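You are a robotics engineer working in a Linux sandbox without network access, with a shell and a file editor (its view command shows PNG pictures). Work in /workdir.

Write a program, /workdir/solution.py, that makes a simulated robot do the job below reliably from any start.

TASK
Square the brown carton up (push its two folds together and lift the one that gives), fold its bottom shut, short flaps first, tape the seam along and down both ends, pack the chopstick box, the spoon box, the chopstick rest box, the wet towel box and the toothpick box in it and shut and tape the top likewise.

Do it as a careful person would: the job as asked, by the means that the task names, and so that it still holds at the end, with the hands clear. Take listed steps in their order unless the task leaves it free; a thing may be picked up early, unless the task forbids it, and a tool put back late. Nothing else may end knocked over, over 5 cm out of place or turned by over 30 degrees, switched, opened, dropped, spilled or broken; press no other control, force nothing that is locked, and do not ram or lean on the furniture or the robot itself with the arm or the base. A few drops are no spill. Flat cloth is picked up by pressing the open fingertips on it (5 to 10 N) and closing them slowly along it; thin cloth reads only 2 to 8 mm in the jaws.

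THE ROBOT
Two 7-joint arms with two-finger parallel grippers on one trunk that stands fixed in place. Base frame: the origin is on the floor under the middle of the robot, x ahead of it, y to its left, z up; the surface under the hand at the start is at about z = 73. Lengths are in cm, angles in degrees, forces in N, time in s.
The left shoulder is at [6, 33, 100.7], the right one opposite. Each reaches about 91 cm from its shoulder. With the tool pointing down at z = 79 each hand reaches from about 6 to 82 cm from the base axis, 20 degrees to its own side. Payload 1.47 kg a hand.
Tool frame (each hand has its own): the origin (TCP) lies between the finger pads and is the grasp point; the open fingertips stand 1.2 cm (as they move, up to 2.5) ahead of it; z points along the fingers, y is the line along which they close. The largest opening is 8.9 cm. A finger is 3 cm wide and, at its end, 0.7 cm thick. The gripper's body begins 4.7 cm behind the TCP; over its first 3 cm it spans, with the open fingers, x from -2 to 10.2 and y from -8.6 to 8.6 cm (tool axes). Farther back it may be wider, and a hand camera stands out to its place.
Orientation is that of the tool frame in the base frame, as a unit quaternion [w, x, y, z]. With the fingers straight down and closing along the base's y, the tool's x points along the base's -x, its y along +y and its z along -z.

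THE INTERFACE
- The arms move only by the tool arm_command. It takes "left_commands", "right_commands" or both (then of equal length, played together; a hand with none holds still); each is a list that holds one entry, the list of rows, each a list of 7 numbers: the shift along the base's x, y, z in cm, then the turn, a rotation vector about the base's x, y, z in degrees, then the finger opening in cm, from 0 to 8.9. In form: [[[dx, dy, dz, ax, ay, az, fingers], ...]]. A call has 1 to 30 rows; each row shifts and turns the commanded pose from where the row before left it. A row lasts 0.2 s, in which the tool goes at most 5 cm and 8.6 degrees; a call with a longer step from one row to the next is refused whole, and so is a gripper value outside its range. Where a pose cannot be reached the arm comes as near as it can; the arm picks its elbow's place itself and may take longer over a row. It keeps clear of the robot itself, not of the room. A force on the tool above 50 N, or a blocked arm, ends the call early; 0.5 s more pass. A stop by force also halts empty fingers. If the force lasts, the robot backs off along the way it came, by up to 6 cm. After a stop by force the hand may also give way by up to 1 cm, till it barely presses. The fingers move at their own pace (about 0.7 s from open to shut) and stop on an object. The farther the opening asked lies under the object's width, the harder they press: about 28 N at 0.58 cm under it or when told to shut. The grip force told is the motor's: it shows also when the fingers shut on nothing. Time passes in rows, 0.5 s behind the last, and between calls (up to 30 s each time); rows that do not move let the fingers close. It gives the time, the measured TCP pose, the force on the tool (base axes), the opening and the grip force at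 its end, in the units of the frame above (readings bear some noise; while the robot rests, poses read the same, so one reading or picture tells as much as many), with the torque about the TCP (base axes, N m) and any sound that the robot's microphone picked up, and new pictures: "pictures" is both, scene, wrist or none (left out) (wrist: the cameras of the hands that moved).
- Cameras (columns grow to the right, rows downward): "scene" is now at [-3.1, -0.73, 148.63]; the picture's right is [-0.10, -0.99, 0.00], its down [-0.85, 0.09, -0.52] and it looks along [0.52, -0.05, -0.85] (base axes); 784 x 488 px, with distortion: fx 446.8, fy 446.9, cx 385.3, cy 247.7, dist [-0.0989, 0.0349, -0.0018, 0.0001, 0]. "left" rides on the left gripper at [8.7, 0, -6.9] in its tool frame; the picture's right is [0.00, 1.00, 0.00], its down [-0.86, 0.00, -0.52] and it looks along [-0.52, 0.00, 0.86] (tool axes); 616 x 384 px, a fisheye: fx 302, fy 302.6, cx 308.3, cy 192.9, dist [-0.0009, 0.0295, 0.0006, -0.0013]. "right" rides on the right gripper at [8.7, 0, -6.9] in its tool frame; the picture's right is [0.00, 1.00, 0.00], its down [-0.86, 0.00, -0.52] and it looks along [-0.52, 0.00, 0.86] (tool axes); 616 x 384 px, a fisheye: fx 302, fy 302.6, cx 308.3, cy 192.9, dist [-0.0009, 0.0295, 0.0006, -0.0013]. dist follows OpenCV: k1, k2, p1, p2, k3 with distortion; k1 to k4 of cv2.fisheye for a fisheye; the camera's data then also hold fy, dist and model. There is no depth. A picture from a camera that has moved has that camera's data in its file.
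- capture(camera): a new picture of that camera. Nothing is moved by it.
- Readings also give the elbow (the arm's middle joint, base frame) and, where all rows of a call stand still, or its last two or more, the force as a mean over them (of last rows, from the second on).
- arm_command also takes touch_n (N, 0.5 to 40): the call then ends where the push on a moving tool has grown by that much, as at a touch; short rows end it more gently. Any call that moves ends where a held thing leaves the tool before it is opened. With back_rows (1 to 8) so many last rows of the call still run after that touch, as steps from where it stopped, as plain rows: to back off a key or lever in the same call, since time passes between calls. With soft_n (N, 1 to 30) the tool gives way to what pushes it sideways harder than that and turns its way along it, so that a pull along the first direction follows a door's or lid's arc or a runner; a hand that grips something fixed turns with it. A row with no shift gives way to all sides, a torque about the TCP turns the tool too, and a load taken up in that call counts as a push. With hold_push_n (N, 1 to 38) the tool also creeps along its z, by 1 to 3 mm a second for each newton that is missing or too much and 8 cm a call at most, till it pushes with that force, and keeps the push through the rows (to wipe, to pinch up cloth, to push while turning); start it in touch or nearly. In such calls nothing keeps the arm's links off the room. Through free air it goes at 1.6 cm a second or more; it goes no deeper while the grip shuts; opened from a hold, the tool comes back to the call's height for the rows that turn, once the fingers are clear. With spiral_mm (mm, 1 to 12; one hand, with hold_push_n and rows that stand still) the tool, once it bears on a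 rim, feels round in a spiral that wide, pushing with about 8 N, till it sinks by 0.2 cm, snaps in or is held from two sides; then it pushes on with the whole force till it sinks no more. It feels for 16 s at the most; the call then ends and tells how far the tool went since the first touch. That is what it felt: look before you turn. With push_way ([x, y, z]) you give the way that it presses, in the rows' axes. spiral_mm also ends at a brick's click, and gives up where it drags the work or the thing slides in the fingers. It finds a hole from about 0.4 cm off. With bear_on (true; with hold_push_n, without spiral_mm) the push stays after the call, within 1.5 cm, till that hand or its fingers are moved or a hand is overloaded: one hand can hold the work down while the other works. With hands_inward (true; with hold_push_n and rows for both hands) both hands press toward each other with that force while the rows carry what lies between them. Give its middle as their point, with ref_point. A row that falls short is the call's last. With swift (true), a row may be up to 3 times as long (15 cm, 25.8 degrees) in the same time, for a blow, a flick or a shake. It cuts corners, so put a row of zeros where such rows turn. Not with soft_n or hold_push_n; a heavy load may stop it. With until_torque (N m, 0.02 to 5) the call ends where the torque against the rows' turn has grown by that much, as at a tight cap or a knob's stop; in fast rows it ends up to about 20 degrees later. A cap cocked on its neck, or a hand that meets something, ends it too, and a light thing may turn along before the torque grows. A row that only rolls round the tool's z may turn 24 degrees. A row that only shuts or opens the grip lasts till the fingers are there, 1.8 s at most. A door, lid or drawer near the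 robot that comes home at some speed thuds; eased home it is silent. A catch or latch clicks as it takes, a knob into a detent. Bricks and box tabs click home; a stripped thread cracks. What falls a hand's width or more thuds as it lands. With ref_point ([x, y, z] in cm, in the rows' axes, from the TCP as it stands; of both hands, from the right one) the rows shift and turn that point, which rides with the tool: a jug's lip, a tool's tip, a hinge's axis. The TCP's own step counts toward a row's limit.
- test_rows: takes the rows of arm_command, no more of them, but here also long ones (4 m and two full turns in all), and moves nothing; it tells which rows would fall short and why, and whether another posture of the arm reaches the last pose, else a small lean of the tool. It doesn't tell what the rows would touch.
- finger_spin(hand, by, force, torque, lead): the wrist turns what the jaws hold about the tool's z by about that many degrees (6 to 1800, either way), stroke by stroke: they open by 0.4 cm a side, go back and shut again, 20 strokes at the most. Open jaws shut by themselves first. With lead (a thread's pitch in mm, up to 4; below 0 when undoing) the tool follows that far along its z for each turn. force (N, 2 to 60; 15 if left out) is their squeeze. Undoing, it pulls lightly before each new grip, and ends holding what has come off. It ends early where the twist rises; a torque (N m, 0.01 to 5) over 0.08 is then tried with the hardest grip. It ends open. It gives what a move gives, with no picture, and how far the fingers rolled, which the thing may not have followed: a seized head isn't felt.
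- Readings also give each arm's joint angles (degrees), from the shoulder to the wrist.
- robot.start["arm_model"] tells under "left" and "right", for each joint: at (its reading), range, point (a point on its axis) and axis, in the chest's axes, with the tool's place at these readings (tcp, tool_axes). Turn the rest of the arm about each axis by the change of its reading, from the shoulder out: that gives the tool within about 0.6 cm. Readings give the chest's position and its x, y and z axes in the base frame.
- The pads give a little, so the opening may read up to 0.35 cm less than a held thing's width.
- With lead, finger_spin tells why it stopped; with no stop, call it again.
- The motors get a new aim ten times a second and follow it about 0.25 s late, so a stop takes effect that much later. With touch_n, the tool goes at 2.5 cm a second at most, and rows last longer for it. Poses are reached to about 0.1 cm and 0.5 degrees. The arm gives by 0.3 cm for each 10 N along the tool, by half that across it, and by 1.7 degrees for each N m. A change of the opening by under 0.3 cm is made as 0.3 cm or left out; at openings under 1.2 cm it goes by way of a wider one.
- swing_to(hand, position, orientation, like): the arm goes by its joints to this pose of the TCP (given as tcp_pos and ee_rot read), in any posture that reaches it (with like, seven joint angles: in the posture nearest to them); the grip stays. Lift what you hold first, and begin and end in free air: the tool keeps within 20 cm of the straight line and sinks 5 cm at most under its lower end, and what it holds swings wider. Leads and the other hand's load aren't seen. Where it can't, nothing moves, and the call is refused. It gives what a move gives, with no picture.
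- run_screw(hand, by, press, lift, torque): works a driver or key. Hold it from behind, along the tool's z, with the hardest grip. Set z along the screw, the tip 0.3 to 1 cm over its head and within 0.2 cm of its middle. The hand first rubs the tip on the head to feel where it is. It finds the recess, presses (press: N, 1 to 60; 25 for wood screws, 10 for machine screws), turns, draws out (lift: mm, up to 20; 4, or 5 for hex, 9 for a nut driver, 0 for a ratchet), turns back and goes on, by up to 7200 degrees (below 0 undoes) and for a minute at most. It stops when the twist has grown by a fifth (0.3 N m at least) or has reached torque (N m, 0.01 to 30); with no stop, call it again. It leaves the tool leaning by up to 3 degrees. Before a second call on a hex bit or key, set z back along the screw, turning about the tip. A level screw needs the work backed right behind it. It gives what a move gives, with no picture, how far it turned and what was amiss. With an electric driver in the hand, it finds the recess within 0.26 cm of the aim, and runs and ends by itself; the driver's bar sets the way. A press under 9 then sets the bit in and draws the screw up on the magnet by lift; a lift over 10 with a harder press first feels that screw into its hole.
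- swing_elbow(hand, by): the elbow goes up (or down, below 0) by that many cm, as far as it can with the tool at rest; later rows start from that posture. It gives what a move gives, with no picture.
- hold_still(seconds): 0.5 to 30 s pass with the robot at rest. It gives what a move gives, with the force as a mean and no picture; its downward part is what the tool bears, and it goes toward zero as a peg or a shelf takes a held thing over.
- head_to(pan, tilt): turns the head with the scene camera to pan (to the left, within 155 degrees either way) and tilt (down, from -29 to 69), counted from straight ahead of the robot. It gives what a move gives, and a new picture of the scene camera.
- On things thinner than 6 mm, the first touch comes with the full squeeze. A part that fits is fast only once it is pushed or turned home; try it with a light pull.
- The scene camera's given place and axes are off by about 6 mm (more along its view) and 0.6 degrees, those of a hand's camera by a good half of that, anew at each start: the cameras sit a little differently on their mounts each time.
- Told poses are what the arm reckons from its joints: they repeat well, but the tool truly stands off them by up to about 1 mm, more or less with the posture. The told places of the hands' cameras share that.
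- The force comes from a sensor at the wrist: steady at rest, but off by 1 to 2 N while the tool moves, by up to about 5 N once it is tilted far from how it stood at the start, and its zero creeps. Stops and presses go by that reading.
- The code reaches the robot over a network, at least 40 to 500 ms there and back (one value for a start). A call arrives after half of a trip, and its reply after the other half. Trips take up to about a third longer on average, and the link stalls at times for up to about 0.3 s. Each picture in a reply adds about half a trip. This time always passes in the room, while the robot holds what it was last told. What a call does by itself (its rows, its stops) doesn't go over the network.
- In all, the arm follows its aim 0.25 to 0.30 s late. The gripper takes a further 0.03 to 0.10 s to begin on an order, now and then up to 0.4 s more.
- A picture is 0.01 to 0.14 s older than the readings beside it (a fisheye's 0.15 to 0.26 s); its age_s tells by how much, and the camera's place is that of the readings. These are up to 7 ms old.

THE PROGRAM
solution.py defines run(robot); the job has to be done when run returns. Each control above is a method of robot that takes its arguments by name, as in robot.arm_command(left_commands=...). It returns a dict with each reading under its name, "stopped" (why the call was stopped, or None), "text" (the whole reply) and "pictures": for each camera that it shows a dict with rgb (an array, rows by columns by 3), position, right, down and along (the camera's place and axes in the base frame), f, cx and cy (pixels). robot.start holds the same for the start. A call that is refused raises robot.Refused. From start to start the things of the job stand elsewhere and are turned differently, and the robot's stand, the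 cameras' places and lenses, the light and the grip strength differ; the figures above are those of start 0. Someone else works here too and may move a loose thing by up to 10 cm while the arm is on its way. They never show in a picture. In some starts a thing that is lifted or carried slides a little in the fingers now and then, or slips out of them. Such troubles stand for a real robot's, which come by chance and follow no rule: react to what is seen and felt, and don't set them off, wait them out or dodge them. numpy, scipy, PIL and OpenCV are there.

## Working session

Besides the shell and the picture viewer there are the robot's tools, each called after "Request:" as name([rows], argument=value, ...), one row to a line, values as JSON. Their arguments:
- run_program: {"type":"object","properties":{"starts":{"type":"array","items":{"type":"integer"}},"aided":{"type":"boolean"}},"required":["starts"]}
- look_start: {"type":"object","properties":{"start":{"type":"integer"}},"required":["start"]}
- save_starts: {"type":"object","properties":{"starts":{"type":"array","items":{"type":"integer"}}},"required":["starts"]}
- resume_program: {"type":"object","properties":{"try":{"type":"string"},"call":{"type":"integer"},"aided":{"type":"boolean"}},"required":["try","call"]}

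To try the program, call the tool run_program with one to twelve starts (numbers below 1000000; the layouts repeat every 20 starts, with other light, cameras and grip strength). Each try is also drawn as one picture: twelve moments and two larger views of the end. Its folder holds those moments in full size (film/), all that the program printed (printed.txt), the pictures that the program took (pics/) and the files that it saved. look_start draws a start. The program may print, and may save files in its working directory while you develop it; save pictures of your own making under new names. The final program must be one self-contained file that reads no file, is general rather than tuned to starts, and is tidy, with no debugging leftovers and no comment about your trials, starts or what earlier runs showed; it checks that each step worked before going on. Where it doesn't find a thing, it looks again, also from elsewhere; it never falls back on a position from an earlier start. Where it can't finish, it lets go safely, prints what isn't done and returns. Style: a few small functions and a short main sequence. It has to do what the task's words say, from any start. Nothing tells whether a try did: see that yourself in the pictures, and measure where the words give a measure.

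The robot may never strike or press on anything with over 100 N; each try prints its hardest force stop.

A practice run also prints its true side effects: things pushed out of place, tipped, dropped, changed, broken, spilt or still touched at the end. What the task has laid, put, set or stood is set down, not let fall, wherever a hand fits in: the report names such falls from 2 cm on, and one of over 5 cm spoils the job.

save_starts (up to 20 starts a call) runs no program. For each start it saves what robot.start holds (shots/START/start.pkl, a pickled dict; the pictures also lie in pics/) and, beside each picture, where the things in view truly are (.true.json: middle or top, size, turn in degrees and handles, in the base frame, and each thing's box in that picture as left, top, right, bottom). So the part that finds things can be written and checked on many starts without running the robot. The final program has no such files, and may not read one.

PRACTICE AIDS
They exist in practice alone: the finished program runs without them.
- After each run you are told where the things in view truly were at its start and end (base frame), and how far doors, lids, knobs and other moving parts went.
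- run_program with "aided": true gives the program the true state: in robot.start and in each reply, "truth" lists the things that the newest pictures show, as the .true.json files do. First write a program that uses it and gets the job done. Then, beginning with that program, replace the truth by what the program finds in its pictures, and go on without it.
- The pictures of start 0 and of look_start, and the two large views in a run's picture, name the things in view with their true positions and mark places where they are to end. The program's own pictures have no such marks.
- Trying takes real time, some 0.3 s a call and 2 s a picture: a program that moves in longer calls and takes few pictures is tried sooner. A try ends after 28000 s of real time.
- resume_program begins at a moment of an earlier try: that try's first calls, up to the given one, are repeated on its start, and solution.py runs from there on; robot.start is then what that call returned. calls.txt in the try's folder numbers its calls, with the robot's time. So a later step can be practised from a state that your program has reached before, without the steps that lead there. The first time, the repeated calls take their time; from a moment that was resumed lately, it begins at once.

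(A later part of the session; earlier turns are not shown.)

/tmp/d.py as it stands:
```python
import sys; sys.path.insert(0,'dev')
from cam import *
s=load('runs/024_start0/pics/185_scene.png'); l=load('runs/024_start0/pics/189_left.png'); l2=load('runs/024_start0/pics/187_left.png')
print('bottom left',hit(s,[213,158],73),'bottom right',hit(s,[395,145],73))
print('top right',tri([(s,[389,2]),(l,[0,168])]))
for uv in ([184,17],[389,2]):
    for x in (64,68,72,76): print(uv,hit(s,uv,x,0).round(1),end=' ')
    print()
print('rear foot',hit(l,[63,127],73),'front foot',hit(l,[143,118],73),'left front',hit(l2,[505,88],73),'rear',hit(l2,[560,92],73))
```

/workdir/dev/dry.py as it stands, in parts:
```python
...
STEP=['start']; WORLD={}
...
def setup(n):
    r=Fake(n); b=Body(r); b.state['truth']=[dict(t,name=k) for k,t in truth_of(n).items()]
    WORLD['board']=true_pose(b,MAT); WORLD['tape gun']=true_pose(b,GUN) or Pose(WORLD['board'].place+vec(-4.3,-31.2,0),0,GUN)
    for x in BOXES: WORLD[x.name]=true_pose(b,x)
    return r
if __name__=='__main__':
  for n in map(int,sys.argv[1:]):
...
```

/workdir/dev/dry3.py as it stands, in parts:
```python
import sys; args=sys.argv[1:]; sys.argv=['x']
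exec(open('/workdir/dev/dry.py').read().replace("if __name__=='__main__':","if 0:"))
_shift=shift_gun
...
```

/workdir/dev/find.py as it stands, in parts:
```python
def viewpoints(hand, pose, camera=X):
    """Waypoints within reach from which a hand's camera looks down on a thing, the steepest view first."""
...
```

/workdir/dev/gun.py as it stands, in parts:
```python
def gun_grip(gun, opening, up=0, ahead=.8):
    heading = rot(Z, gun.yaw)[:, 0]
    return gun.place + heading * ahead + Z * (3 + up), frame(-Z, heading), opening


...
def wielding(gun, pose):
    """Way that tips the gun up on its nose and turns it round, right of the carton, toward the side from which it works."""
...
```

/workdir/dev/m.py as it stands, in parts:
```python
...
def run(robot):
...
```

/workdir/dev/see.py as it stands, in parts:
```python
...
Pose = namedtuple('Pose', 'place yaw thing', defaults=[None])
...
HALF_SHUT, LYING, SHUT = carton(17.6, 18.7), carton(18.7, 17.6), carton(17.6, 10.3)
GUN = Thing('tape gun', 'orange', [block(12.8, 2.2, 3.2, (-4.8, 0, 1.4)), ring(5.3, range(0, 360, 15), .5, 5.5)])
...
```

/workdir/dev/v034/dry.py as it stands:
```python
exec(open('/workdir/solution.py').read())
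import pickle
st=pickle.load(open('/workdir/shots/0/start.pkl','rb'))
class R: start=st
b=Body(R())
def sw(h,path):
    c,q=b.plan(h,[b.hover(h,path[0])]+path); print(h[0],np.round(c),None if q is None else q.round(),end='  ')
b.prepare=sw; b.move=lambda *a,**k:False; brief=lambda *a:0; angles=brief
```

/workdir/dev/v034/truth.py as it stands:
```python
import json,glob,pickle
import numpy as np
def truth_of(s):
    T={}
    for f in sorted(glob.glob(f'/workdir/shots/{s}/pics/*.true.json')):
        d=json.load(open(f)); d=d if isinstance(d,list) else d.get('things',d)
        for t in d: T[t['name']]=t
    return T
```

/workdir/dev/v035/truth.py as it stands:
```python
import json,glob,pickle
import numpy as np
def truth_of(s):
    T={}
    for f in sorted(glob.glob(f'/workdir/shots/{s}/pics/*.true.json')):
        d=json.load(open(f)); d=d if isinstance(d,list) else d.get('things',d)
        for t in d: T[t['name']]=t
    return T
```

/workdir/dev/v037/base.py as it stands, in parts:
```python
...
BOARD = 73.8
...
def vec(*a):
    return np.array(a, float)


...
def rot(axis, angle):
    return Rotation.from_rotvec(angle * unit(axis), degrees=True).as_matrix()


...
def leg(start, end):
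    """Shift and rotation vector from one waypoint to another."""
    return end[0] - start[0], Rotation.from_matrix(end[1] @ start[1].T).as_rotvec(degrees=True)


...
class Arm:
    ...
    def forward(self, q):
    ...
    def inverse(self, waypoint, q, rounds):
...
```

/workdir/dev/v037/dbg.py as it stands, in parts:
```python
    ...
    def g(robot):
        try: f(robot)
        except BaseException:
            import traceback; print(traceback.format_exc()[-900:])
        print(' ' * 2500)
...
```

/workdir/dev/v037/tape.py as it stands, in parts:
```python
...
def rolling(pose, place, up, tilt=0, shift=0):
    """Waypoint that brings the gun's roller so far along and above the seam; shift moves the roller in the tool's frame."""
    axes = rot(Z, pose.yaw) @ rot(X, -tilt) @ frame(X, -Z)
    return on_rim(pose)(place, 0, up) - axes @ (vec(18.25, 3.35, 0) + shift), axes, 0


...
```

```bash
cd /workdir/dev; cat > /tmp/cross.py <<'E'
import sys; args=sys.argv[1:]; sys.argv=['x']
exec(open('/workdir/dev/dry.py').read().replace("if __name__=='__main__':","if 0:"))
def chain(arm,q):
    t,T,P,A=arm.forward(np.array([q],float)); t,T,P,A=t[0],T[0],P[0],A[0]
    return np.array([P[1],P[3],P[5],t-T[:,2]*24.5,t-T[:,2]*5])
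def dense(c): return np.concatenate([np.linspace(a,b,15) for a,b in zip(c,c[1:])])
def gap(r,ql,qr):
    a,b=dense(chain(r.arms['left'],ql)),dense(chain(r.arms['right'],qr)); d=np.linalg.norm(a[:,None]-b,axis=2); i,j=np.unravel_index(d.argmin(),d.shape)
    return round(d.min(),1),round(i/15,1),round(j/15,1)
def follow(arm,q,ways,n=8):
    q=np.array([q],float); out=[]
    for w in ways:
        t,T=arm.forward(q)[:2]; a=(t[0],T[0]); d,rr=leg(a,w)
        for k in range(1,n+1):
            q,ok=arm.inverse((a[0]+d*k/n,Rotation.from_rotvec(rr*k/n,degrees=True).as_matrix()@a[1]),q,5)
        out.append(q[0])
    return out
if __name__=='__main__':
  for n,place,yaw,gun,q0s,ql in [(1,(61.7,1),3.3,(61.9,-33.1,-7.6),[[-53,-63,26,123,34,93,-18],[-49,-61,25,123,34,93,-24],[18,-48,-1,125,-7,80,17]],[27.1,39.7,15.7,29.3,-23.8,94.8,35.6]),
                 (13,(56.3,-5),-.4,(41.3,-45.4,1),[[-80,-74,25,120,50,112,-42],[5,-48,6,125,0,80,10]],[31.8,36.5,21.3,35.0,-27.3,94.7,41.2])]:
    r=setup(n); pose=Pose(vec(*place,BOARD),yaw,HALF_SHUT); g=Pose(vec(*gun[:2],BOARD),gun[2],GUN); arm=r.arms['right']
    print(chain(r.arms['left'],ql))
    for q0 in q0s:
        ways=[viewpoints('right',g,rot(Z,g.yaw)[:,0])[0],gun_grip(g,6),*wielding(g,pose)[1::2],*[rolling(pose,*s) for s in ((-17.5,-6,-25),(-12.5,0,-25),(-11,1.2,15),(-2,1.2,15),(4,1.2,30),(10,1.2,50),(14,-1,60),(12.5,-6,60))]]
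        qs=follow(arm,q0,ways)
        print(n,q0,'start',qs[-8].round(),'cross',qs[-3].round(),gap(r,ql,qs[-3])); print(chain(arm,qs[-3]).round().tolist())
E
python3 /tmp/cross.py
```

```text
[[  6.   33.  100.7]
 [ 25.5  21.4 120. ]
 [ 50.    5.8 139.8]
 [ 56.1   1.8 141.8]
 [ 63.1   2.2 123.6]]
1 [-53, -63, 26, 123, 34, 93, -18] start [-108.  -75.   96.  142.   -0.  -73.  -81.] cross [ -81.  -69.   99.   81.  -39.   19. -123.] (np.float64(15.0), np.float64(1.1), np.float64(1.9))
[[6.0, -33.0, 101.0], [7.0, -5.0, 110.0], [36.0, 14.0, 110.0], [36.0, 21.0, 108.0], [55.0, 23.0, 108.0]]
1 [-49, -61, 25, 123, 34, 93, -24] start [-108.  -78.   94.  142.   -1.  -73.  -77.] cross [ -81.  -67.  101.   81.  -43.   20. -120.] (np.float64(14.7), np.float64(1.1), np.float64(1.9))
[[6.0, -33.0, 101.0], [7.0, -5.0, 111.0], [36.0, 14.0, 111.0], [36.0, 21.0, 108.0], [55.0, 23.0, 108.0]]
1 [18, -48, -1, 125, -7, 80, 17] start [  12.   -1.   -5.  140. -173.   49.   22.] cross [  44.   40.   21.   78. -117.   66. -111.] (np.float64(14.0), np.float64(1.2), np.float64(1.9))
[[6.0, -33.0, 101.0], [21.0, -16.0, 120.0], [36.0, 15.0, 112.0], [36.0, 21.0, 108.0], [55.0, 23.0, 108.0]]
[[  6.   33.  100.7]
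 [ 23.1  20.1 121.3]
 [ 45.5   0.6 140.1]
 [ 50.9  -4.5 141.9]
 [ 57.7  -4.6 123.7]]
13 [-80, -74, 25, 120, 50, 112, -42] start [-127.  -30.  122.  156.   -1.  -83. -130.] cross [ -68.  -94.   83.  100.   34.   14. -173.] (np.float64(16.0), np.float64(0.9), np.float64(2.9))
[[6.0, -33.0, 101.0], [0.0, -4.0, 100.0], [32.0, 11.0, 104.0], [32.0, 17.0, 108.0], [51.0, 17.0, 108.0]]
13 [5, -48, 6, 125, 0, 80, 10] start [  32.  -18.  -33.  155. -173.   50.   15.] cross [  48.   27.   14.   96. -112.   70. -105.] (np.float64(14.4), np.float64(1.2), np.float64(1.9))
[[6.0, -33.0, 101.0], [17.0, -19.0, 124.0], [32.0, 11.0, 112.0], [32.0, 17.0, 108.0], [51.0, 17.0, 108.0]]
```

```bash
cd /workdir; grep -E 'SHORT' runs/03[4-9]*/printed.txt | grep -v -E '039_start1/|039_start13/' | cut -c1-200; for r in runs/037* runs/039*; do echo == $r; grep -E 'swing right [2-9][0-9]|DROP 3| slide |press right 6.5' $r/printed.txt | grep -B1 -E 'DROP 3|slide|press right' | grep -v '^--' | cut -c1-130; done
```

```text
runs/034_start0/printed.txt:  604 SHORT [ 30.  27. 119.] 3.224663593686145 0.34373496824650723 [-17.9, -13.2, 21.1, 97.4, -175.2, -94.7, 94.9]
runs/034_start6/printed.txt:  325 SHORT [ 56.6 -16.4 114.8] 14.125121606678595 179.41751747630738 [5.2, 62.1, 29.1, 22.3, 6.4, 163.7, 34.8]
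runs/034_start6/printed.txt:  330 SHORT [ 45.4 -19.7  96.6] 11.59801613050257 163.4436662524971 [55.0, -48.3, 15.8, 181.2, -87.0, 75.7, -42.3]
runs/035_start29/printed.txt:  412 SHORT [ 35.5 -31.2  96.6] 10.58785757123309 70.43809144182683 [-121.5, -65.7, 107.2, 75.7, 174.7, -94.6, 102.0]
runs/035_start29/printed.txt:  413 SHORT [ 17.  -26.9 121.5] 33.696759305495206 70.42844954935693 [-121.4, -64.7, 106.7, 75.7, 174.1, -94.9, 101.3]
runs/035_start29/printed.txt:  419 SHORT [ 44.   -8.5 152.3] 34.370545847154816 59.97509967948097 [-142.2, -51.1, 65.9, 20.0, 76.7, 86.7, 77.3]
runs/035_start29/printed.txt:  422 SHORT [ 43.3 -25.5 124.1] 34.32195192992711 59.983074256905 [-107.2, -77.8, 75.3, 107.6, 96.3, 53.5, 29.5]
runs/035_start31/printed.txt:  530 SHORT [ 39.8  34.  102.7] 2.9974780066753532 0.7575463568880192 [66.4, 43.9, 21.0, 76.9, -109.6, 84.2, -121.2]
runs/035_start31/printed.txt:  532 SHORT [ 39.6  36.  103.7] 3.6035539004657267 0.7575463568880192 [66.5, 44.2, 21.0, 76.4, -109.6, 84.2, -121.4]
runs/037_start13/printed.txt:  537 SHORT [ 30. -27. 119.] 42.83962067992666 0.3794573101859054 [6.4, 53.1, 3.0, 21.6, -2.4, 105.0, -68.3] t: 536.8
runs/039_start0/printed.txt:  646 SHORT [ 28.2 -29.5  78. ] 9.017501165128271 0.48165909618116637 [70.6, -116.1, -52.3, 181.3, -69.4, 111.2, 72.6] t: 646.0
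runs/039_start0/printed.txt:  737 SHORT [ 21.9 -28.4  90.5] 6.61317827406432 0.23246752294812822 [-44.2, -57.0, 29.0, 153.2, -148.5, -65.5, 154.4] t: 736.6
runs/039_start0/printed.txt:  777 SHORT [ 22.4 -27.9  90.5] 4.2548336702825456 0.31301218262024333 [-34.7, -54.0, 28.2, 155.9, -151.9, -59.3, 162.9] t: 776.7
runs/039_start0/printed.txt:  817 SHORT [ 24.4 -28.4  90.5] 3.2318706051430435 0.0678972834094842 [-44.1, -54.2, 31.7, 156.6, -145.9, -59.3, 153.3] t: 816.8
== runs/037_start0
== runs/037_start1
== runs/037_start13
== runs/037_start19
== runs/037_start4
  444 swing right 57.4 [-49. -61.  25. 123.  34.  93. -24.]
      DROP 3
== runs/037_start8
  618 swing right 31.2 [ 14. -48.   1. 125.  -5.  80.  15.]
      DROP 3
  798 swing right 31.4 [ 14. -48.   1. 125.  -5.  80.  15.]
  837 slide [ 0.  -0.  -0.4] l[46.2 12.2 94.5]F[-1  0 19]w8.2 r[ 47.6 -23.6 101.5]F[ 0 -1 -4]w2.2
  842 press right 6.5 [5.9 2.5]
== runs/039_start0
  491 swing right 32.9 [ 18. -47.  -0. 125.  -9.  81.  22.]
      DROP 3
== runs/039_start1
  315 swing right 27.9 [-49. -61.  25. 123.  34.  93. -24.]
      DROP 3
  615 swing right 26.2 [-53. -63.  26. 123.  34.  93. -18.]
      DROP 3
 1097 swing right 29.3 [-53. -63.  26. 123.  34.  93. -18.]
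      DROP 3
 1334 swing right 28.5 [-53. -63.  26. 123.  34.  93. -18.]
 1375 slide [-0.1 -0.  -0.6] l[61.2  8.5 94.3]F[ 0  1 15]w8.3 r[ 63.3 -27.3 101.6]F[ 0  0 -4]w2.2
 1383 press right 6.5 [5.9 2.5]
== runs/039_start13
  668 swing right 59.2 [-80. -74.  25. 120.  50. 112. -42.]
      DROP 3
  866 swing right 63.1 [-87. -78.  24. 119.  51. 115. -35.]
  903 slide [-0.1 -0.  -0.3] l[56.3  2.  94.2]F[ 0 -1 16]w8.2 r[ 56.9 -33.9 101.7]F[ 0  1 -5]w2.2
  912 press right 6.5 [1.6 4. ]
 1000 swing right 59.3 [-80. -74.  25. 120.  50. 112. -42.]
 1035 slide [-0.  -0.  -0.4] l[56.5  2.6 94.2]F[ 0  0 15]w8.2 r[ 57.4 -33.3 100.5]F[ 0  0 -5]w2.2
 1042 press right 6.5 [5.9 3.4]
== runs/039_start19
== runs/039_start4
  423 swing right 46.0 [-49. -61.  25. 123.  34.  93. -24.]
      DROP 3
== runs/039_start8
```

```bash
cd /workdir/dev; cp -r /workdir/dev/*.py /tmp/ 2>/dev/null; mkdir -p v039; cp base.py see.py dbg.py find.py square.py flip.py fold.py gun.py tape.py pack.py m.py v039/
cat > /tmp/post.py <<'E'
import sys; args=sys.argv[1:]; sys.argv=['x']
exec(open('/workdir/dev/dry.py').read().replace("if __name__=='__main__':","if 0:"))
def dbg(b,tag,*a):
    if tag=='swing' and (a[2] is None or abs(a[2][0])>35 or abs(a[2][2])>30 or a[1]>40): print('  ',STEP[0],sys._getframe(2).f_code.co_name,*a)
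for n in map(int,args):
    print('layout',n); r=setup(n); run(r)
E
(timeout 570 python3 /tmp/post.py 0 1 2 3 4 5 6 7 8 9 > /tmp/d1.txt 2>&1 &) ; timeout 570 python3 /tmp/post.py 10 11 12 13 14 15 16 17 18 19 > /tmp/d2.txt 2>&1; sleep 8; cat /tmp/d1.txt /tmp/d2.txt | grep -v -E 'packed|^ *$' | cut -c1-160 > /tmp/before.txt; wc -l /tmp/before.txt; cat /tmp/before.txt | head -120
```

```text
218 /tmp/before.txt
layout 0
   square MAT measure right 7.6 [ 36. -49.  -9. 125. -18.  83.  27.]
   flip TUBE flip left 20.8 [ 52. -73. -31. 150.  16.  43. -98.]
   flip TUBE flip right 21.7 [ 63. -80. -36. 150.  -4.  41. -83.]
   seal HALF_SHUT take_gun right 31.9 [-49. -61.  25. 123.  34.  93. -24.]
   flip HALF_SHUT flip left 17.2 [ 58. -77. -34. 150.   5.  41. -90.]
   flip HALF_SHUT flip right 17.2 [ 58. -77. -34. 150.   5.  41. -90.]
   flip LYING flip left 17.1 [ 58. -77. -34. 150.   5.  41. -90.]
   flip LYING flip right 17.6 [ 58. -77. -34. 150.   5.  41. -90.]
   pack BOXES[1] stow left 24.0 [-50. -52.  27. 112.  25. 110. -22.]
   pack BOXES[2] stow left 19.2 [ 36. -49.  -9. 125. -18.  83.  27.]
layout 1
   flip TUBE measure right 10.3 [ 37. -56. -10. 137. -31.  63.  34.]
   flip TUBE flip left 19.6 [ 52. -73. -31. 150.  16.  43. -98.]
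   flip TUBE flip right 20.2 [ 52. -73. -31. 150.  16.  43. -98.]
   seal HALF_SHUT take_gun right 31.2 [-49. -61.  25. 123.  34.  93. -24.]
   flip HALF_SHUT flip left 19.0 [ 58. -77. -34. 150.   5.  41. -90.]
   flip HALF_SHUT flip right 19.0 [ 58. -77. -34. 150.   5.  41. -90.]
   flip LYING flip left 19.0 [ 58. -77. -34. 150.   5.  41. -90.]
   flip LYING flip right 19.4 [ 58. -77. -34. 150.   5.  41. -90.]
layout 2
   flip TUBE flip left 22.1 [ 52. -73. -31. 150.  16.  43. -98.]
   flip TUBE flip right 21.3 [ 52. -73. -31. 150.  16.  43. -98.]
   flip HALF_SHUT flip left 17.3 [ 58. -77. -34. 150.   5.  42. -90.]
   flip HALF_SHUT flip right 17.3 [ 58. -77. -34. 150.   5.  41. -90.]
   flip LYING flip left 17.3 [ 58. -77. -34. 150.   5.  42. -90.]
   flip LYING flip right 17.7 [ 58. -77. -34. 150.   5.  41. -90.]
   pack BOXES[1] stow left 20.6 [-39. -48.  24. 113.  20. 107. -15.]
   pack BOXES[2] stow left 18.1 [ 45. -50. -13. 124. -23.  86.  33.]
   pack BOXES[3] stow left 10.2 [ 40. -49. -11. 125. -20.  84.  30.]
layout 3
   flip TUBE flip left 17.6 [ 58. -77. -34. 150.   5.  41. -90.]
   flip TUBE flip right 17.0 [ 58. -77. -34. 150.   5.  41. -90.]
   flip HALF_SHUT flip left 17.5 [ 58. -77. -34. 150.   5.  41. -90.]
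   flip HALF_SHUT flip right 17.5 [ 58. -77. -34. 150.   5.  41. -90.]
   flip LYING flip left 17.5 [ 58. -77. -34. 150.   5.  41. -90.]
   flip LYING flip right 17.9 [ 58. -77. -34. 150.   5.  41. -90.]
   pack BOXES[2] stow left 10.2 [ 40. -49. -11. 125. -20.  84.  30.]
   pack BOXES[3] stow left 11.2 [ 36. -49.  -9. 125. -18.  83.  27.]
layout 4
   flip TUBE flip left 23.2 [ 52. -73. -31. 150.  16.  43. -98.]
   flip TUBE flip right 23.1 [ 52. -73. -31. 150.  16.  43. -98.]
   flip HALF_SHUT flip left 17.1 [ 58. -77. -34. 150.   5.  41. -90.]
   flip HALF_SHUT flip right 17.1 [ 58. -77. -34. 150.   5.  41. -90.]
   flip LYING flip left 17.0 [ 58. -77. -34. 150.   5.  41. -90.]
   flip LYING flip right 17.5 [ 58. -77. -34. 150.   5.  41. -90.]
   pack BOXES[1] stow left 24.8 [-39. -48.  24. 113.  20. 107. -15.]
   pack BOXES[2] stow left 11.9 [ 42. -50. -12. 124. -21.  85.  31.]
layout 5
  ! look_round  right ['call:134', 'retire:171'] [ 32.8 -24.3 117.7] [  -3.  -34.   12.  111.    7.  102. -171.] 0.0 5 4 128.0
   look_round  calibrate right 14.9 [ 43. -47. -21. 119.   5.  95. -62.]
   square MAT measure right 7.4 [ 36. -49.  -9. 125. -18.  83.  27.]
   flip TUBE flip left 18.1 [ 52. -73. -31. 150.  16.  43. -98.]
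   flip TUBE flip right 21.0 [ 63. -80. -36. 150.  -4.  41. -83.]
   seal HALF_SHUT take_gun right 30.1 [-49. -61.  25. 123.  34.  93. -25.]
   flip HALF_SHUT flip left 17.4 [ 58. -77. -34. 150.   5.  41. -90.]
   flip HALF_SHUT flip right 17.4 [ 58. -77. -34. 150.   5.  41. -90.]
   flip LYING flip left 17.4 [ 58. -77. -34. 150.   5.  41. -90.]
   flip LYING flip right 17.8 [ 58. -77. -34. 150.   5.  41. -90.]
   pack BOXES[1] stow left 23.0 [ 55. -44. -19. 113. -16. 105.  35.]
   pack BOXES[3] stow left 10.6 [ 36. -49.  -9. 125. -18.  83.  27.]
layout 6
   look_round  calibrate right 16.3 [ 45. -48. -22. 119.   4.  95. -61.]
   square MAT measure right 9.4 [ 38. -49. -10. 125. -19.  84.  29.]
   flip TUBE flip left 16.9 [ 52. -73. -31. 150.  16.  43. -98.]
   flip TUBE flip right 17.9 [ 62. -80. -36. 150.  -3.  41. -84.]
   seal HALF_SHUT take_gun right 26.1 [-44. -59.  24. 123.  31.  90. -21.]
   flip HALF_SHUT flip left 15.8 [ 49. -72. -29. 151.  15.  38. -94.]
   flip HALF_SHUT flip right 18.0 [ 60. -77. -35. 149.   8.  46. -95.]
   flip LYING measure right 8.7 [ 36. -49.  -9. 125. -18.  83.  27.]
   flip LYING flip left 16.0 [ 50. -72. -29. 152.  13.  38. -93.]
   flip LYING flip right 18.4 [ 60. -77. -35. 149.   8.  46. -95.]
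   pack BOXES[0] measure right 8.7 [ 36. -49.  -9. 125. -18.  83.  27.]
   seal SHUT take_gun right 35.8 [-44. -59.  24. 123.  31.  90. -21.]
layout 7
   flip TUBE flip left 21.3 [ 52. -73. -31. 150.  16.  43. -98.]
   flip TUBE flip right 20.0 [ 52. -73. -31. 150.  16.  43. -98.]
   flip HALF_SHUT flip left 17.5 [ 58. -77. -34. 150.   5.  42. -90.]
   flip HALF_SHUT flip right 17.4 [ 58. -77. -34. 150.   5.  41. -89.]
   flip LYING flip left 17.5 [ 58. -77. -34. 150.   5.  42. -90.]
   flip LYING flip right 17.8 [ 58. -77. -34. 150.   5.  41. -89.]
   pack BOXES[1] stow left 26.2 [ 55. -44. -19. 113. -16. 105.  35.]
   pack BOXES[2] stow left 14.7 [ 42. -49. -12. 124. -21.  85.  31.]
layout 8
   square MAT square left 13.5 [-50. -50.  28. 110.  23. 114. -21.]
   flip TUBE measure right 7.0 [ 36. -49.  -9. 125. -18.  83.  27.]
   flip TUBE flip left 28.9 [ 52. -73. -31. 150.  16.  43. -98.]
   flip TUBE flip right 33.1 [ 63. -80. -36. 150.  -4.  41. -83.]
   flip HALF_SHUT flip left 19.1 [ 52. -73. -31. 150.  16.  43. -98.]
   flip HALF_SHUT flip right 19.2 [ 52. -73. -31. 150.  16.  43. -98.]
   flip LYING flip left 18.9 [ 52. -73. -31. 150.  16.  43. -98.]
   flip LYING flip right 19.3 [ 52. -73. -31. 150.  16.  43. -98.]
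   pack BOXES[2] stow left 20.6 [-50. -52.  27. 112.  25. 110. -22.]
   pack BOXES[3] stow left 14.3 [ 36. -49.  -9. 125. -18.  83.  27.]
   seal SHUT taped left 11.2 [-38. -55.  15. 129.  49.  93. -13.]
   seal SHUT taped right 11.3 [-38. -55.  15. 129.  49.  93. -13.]
layout 9
   flip TUBE flip left 27.3 [ 52. -73. -31. 150.  16.  43. -98.]
   flip TUBE flip right 28.8 [ 63. -80. -36. 150.  -4.  41. -83.]
   flip HALF_SHUT flip left 16.8 [ 58. -77. -34. 150.   5.  41. -90.]
   flip HALF_SHUT flip right 16.8 [ 58. -77. -34. 150.   5.  41. -90.]
   flip LYING flip left 16.5 [ 58. -77. -34. 150.   5.  41. -90.]
   flip LYING flip right 16.9 [ 58. -77. -34. 150.   5.  41. -90.]
   pack BOXES[1] stow left 26.7 [ 36. -41. -11. 114.  -9. 103.  26.]
layout 10
   flip TUBE flip left 21.8 [ 52. -73. -31. 150.  16.  43. -98.]
   flip TUBE flip right 21.4 [ 52. -73. -31. 150.  16.  43. -98.]
   flip HALF_SHUT flip left 17.3 [ 58. -77. -34. 150.   5.  41. -90.]
   flip HALF_SHUT flip right 17.3 [ 58. -77. -34. 150.   5.  41. -90.]
   flip LYING flip left 17.3 [ 58. -77. -34. 150.   5.  41. -90.]
   flip LYING flip right 17.7 [ 58. -77. -34. 150.   5.  41. -90.]
   pack BOXES[1] stow left 26.9 [-39. -48.  24. 113.  20. 107. -15.]
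   pack BOXES[2] stow left 20.0 [ 36. -49.  -9. 125. -18.  83.  27.]
   pack BOXES[3] stow left 10.0 [ 36. -49.  -9. 125. -18.  83.  27.]
layout 11
   square MAT measure right 8.7 [ 38. -49. -10. 125. -19.  84.  29.]
   flip TUBE measure right 8.4 [ 36. -49.  -9. 125. -18.  83.  27.]
   flip TUBE flip left 20.9 [  49.  -71.  -30.  150.   20.   44. -102.]
   flip TUBE flip right 30.5 [ 63. -80. -36. 150.  -4.  41. -83.]
   flip HALF_SHUT flip left 17.0 [ 51. -73. -30. 150.  15.  41. -97.]
```

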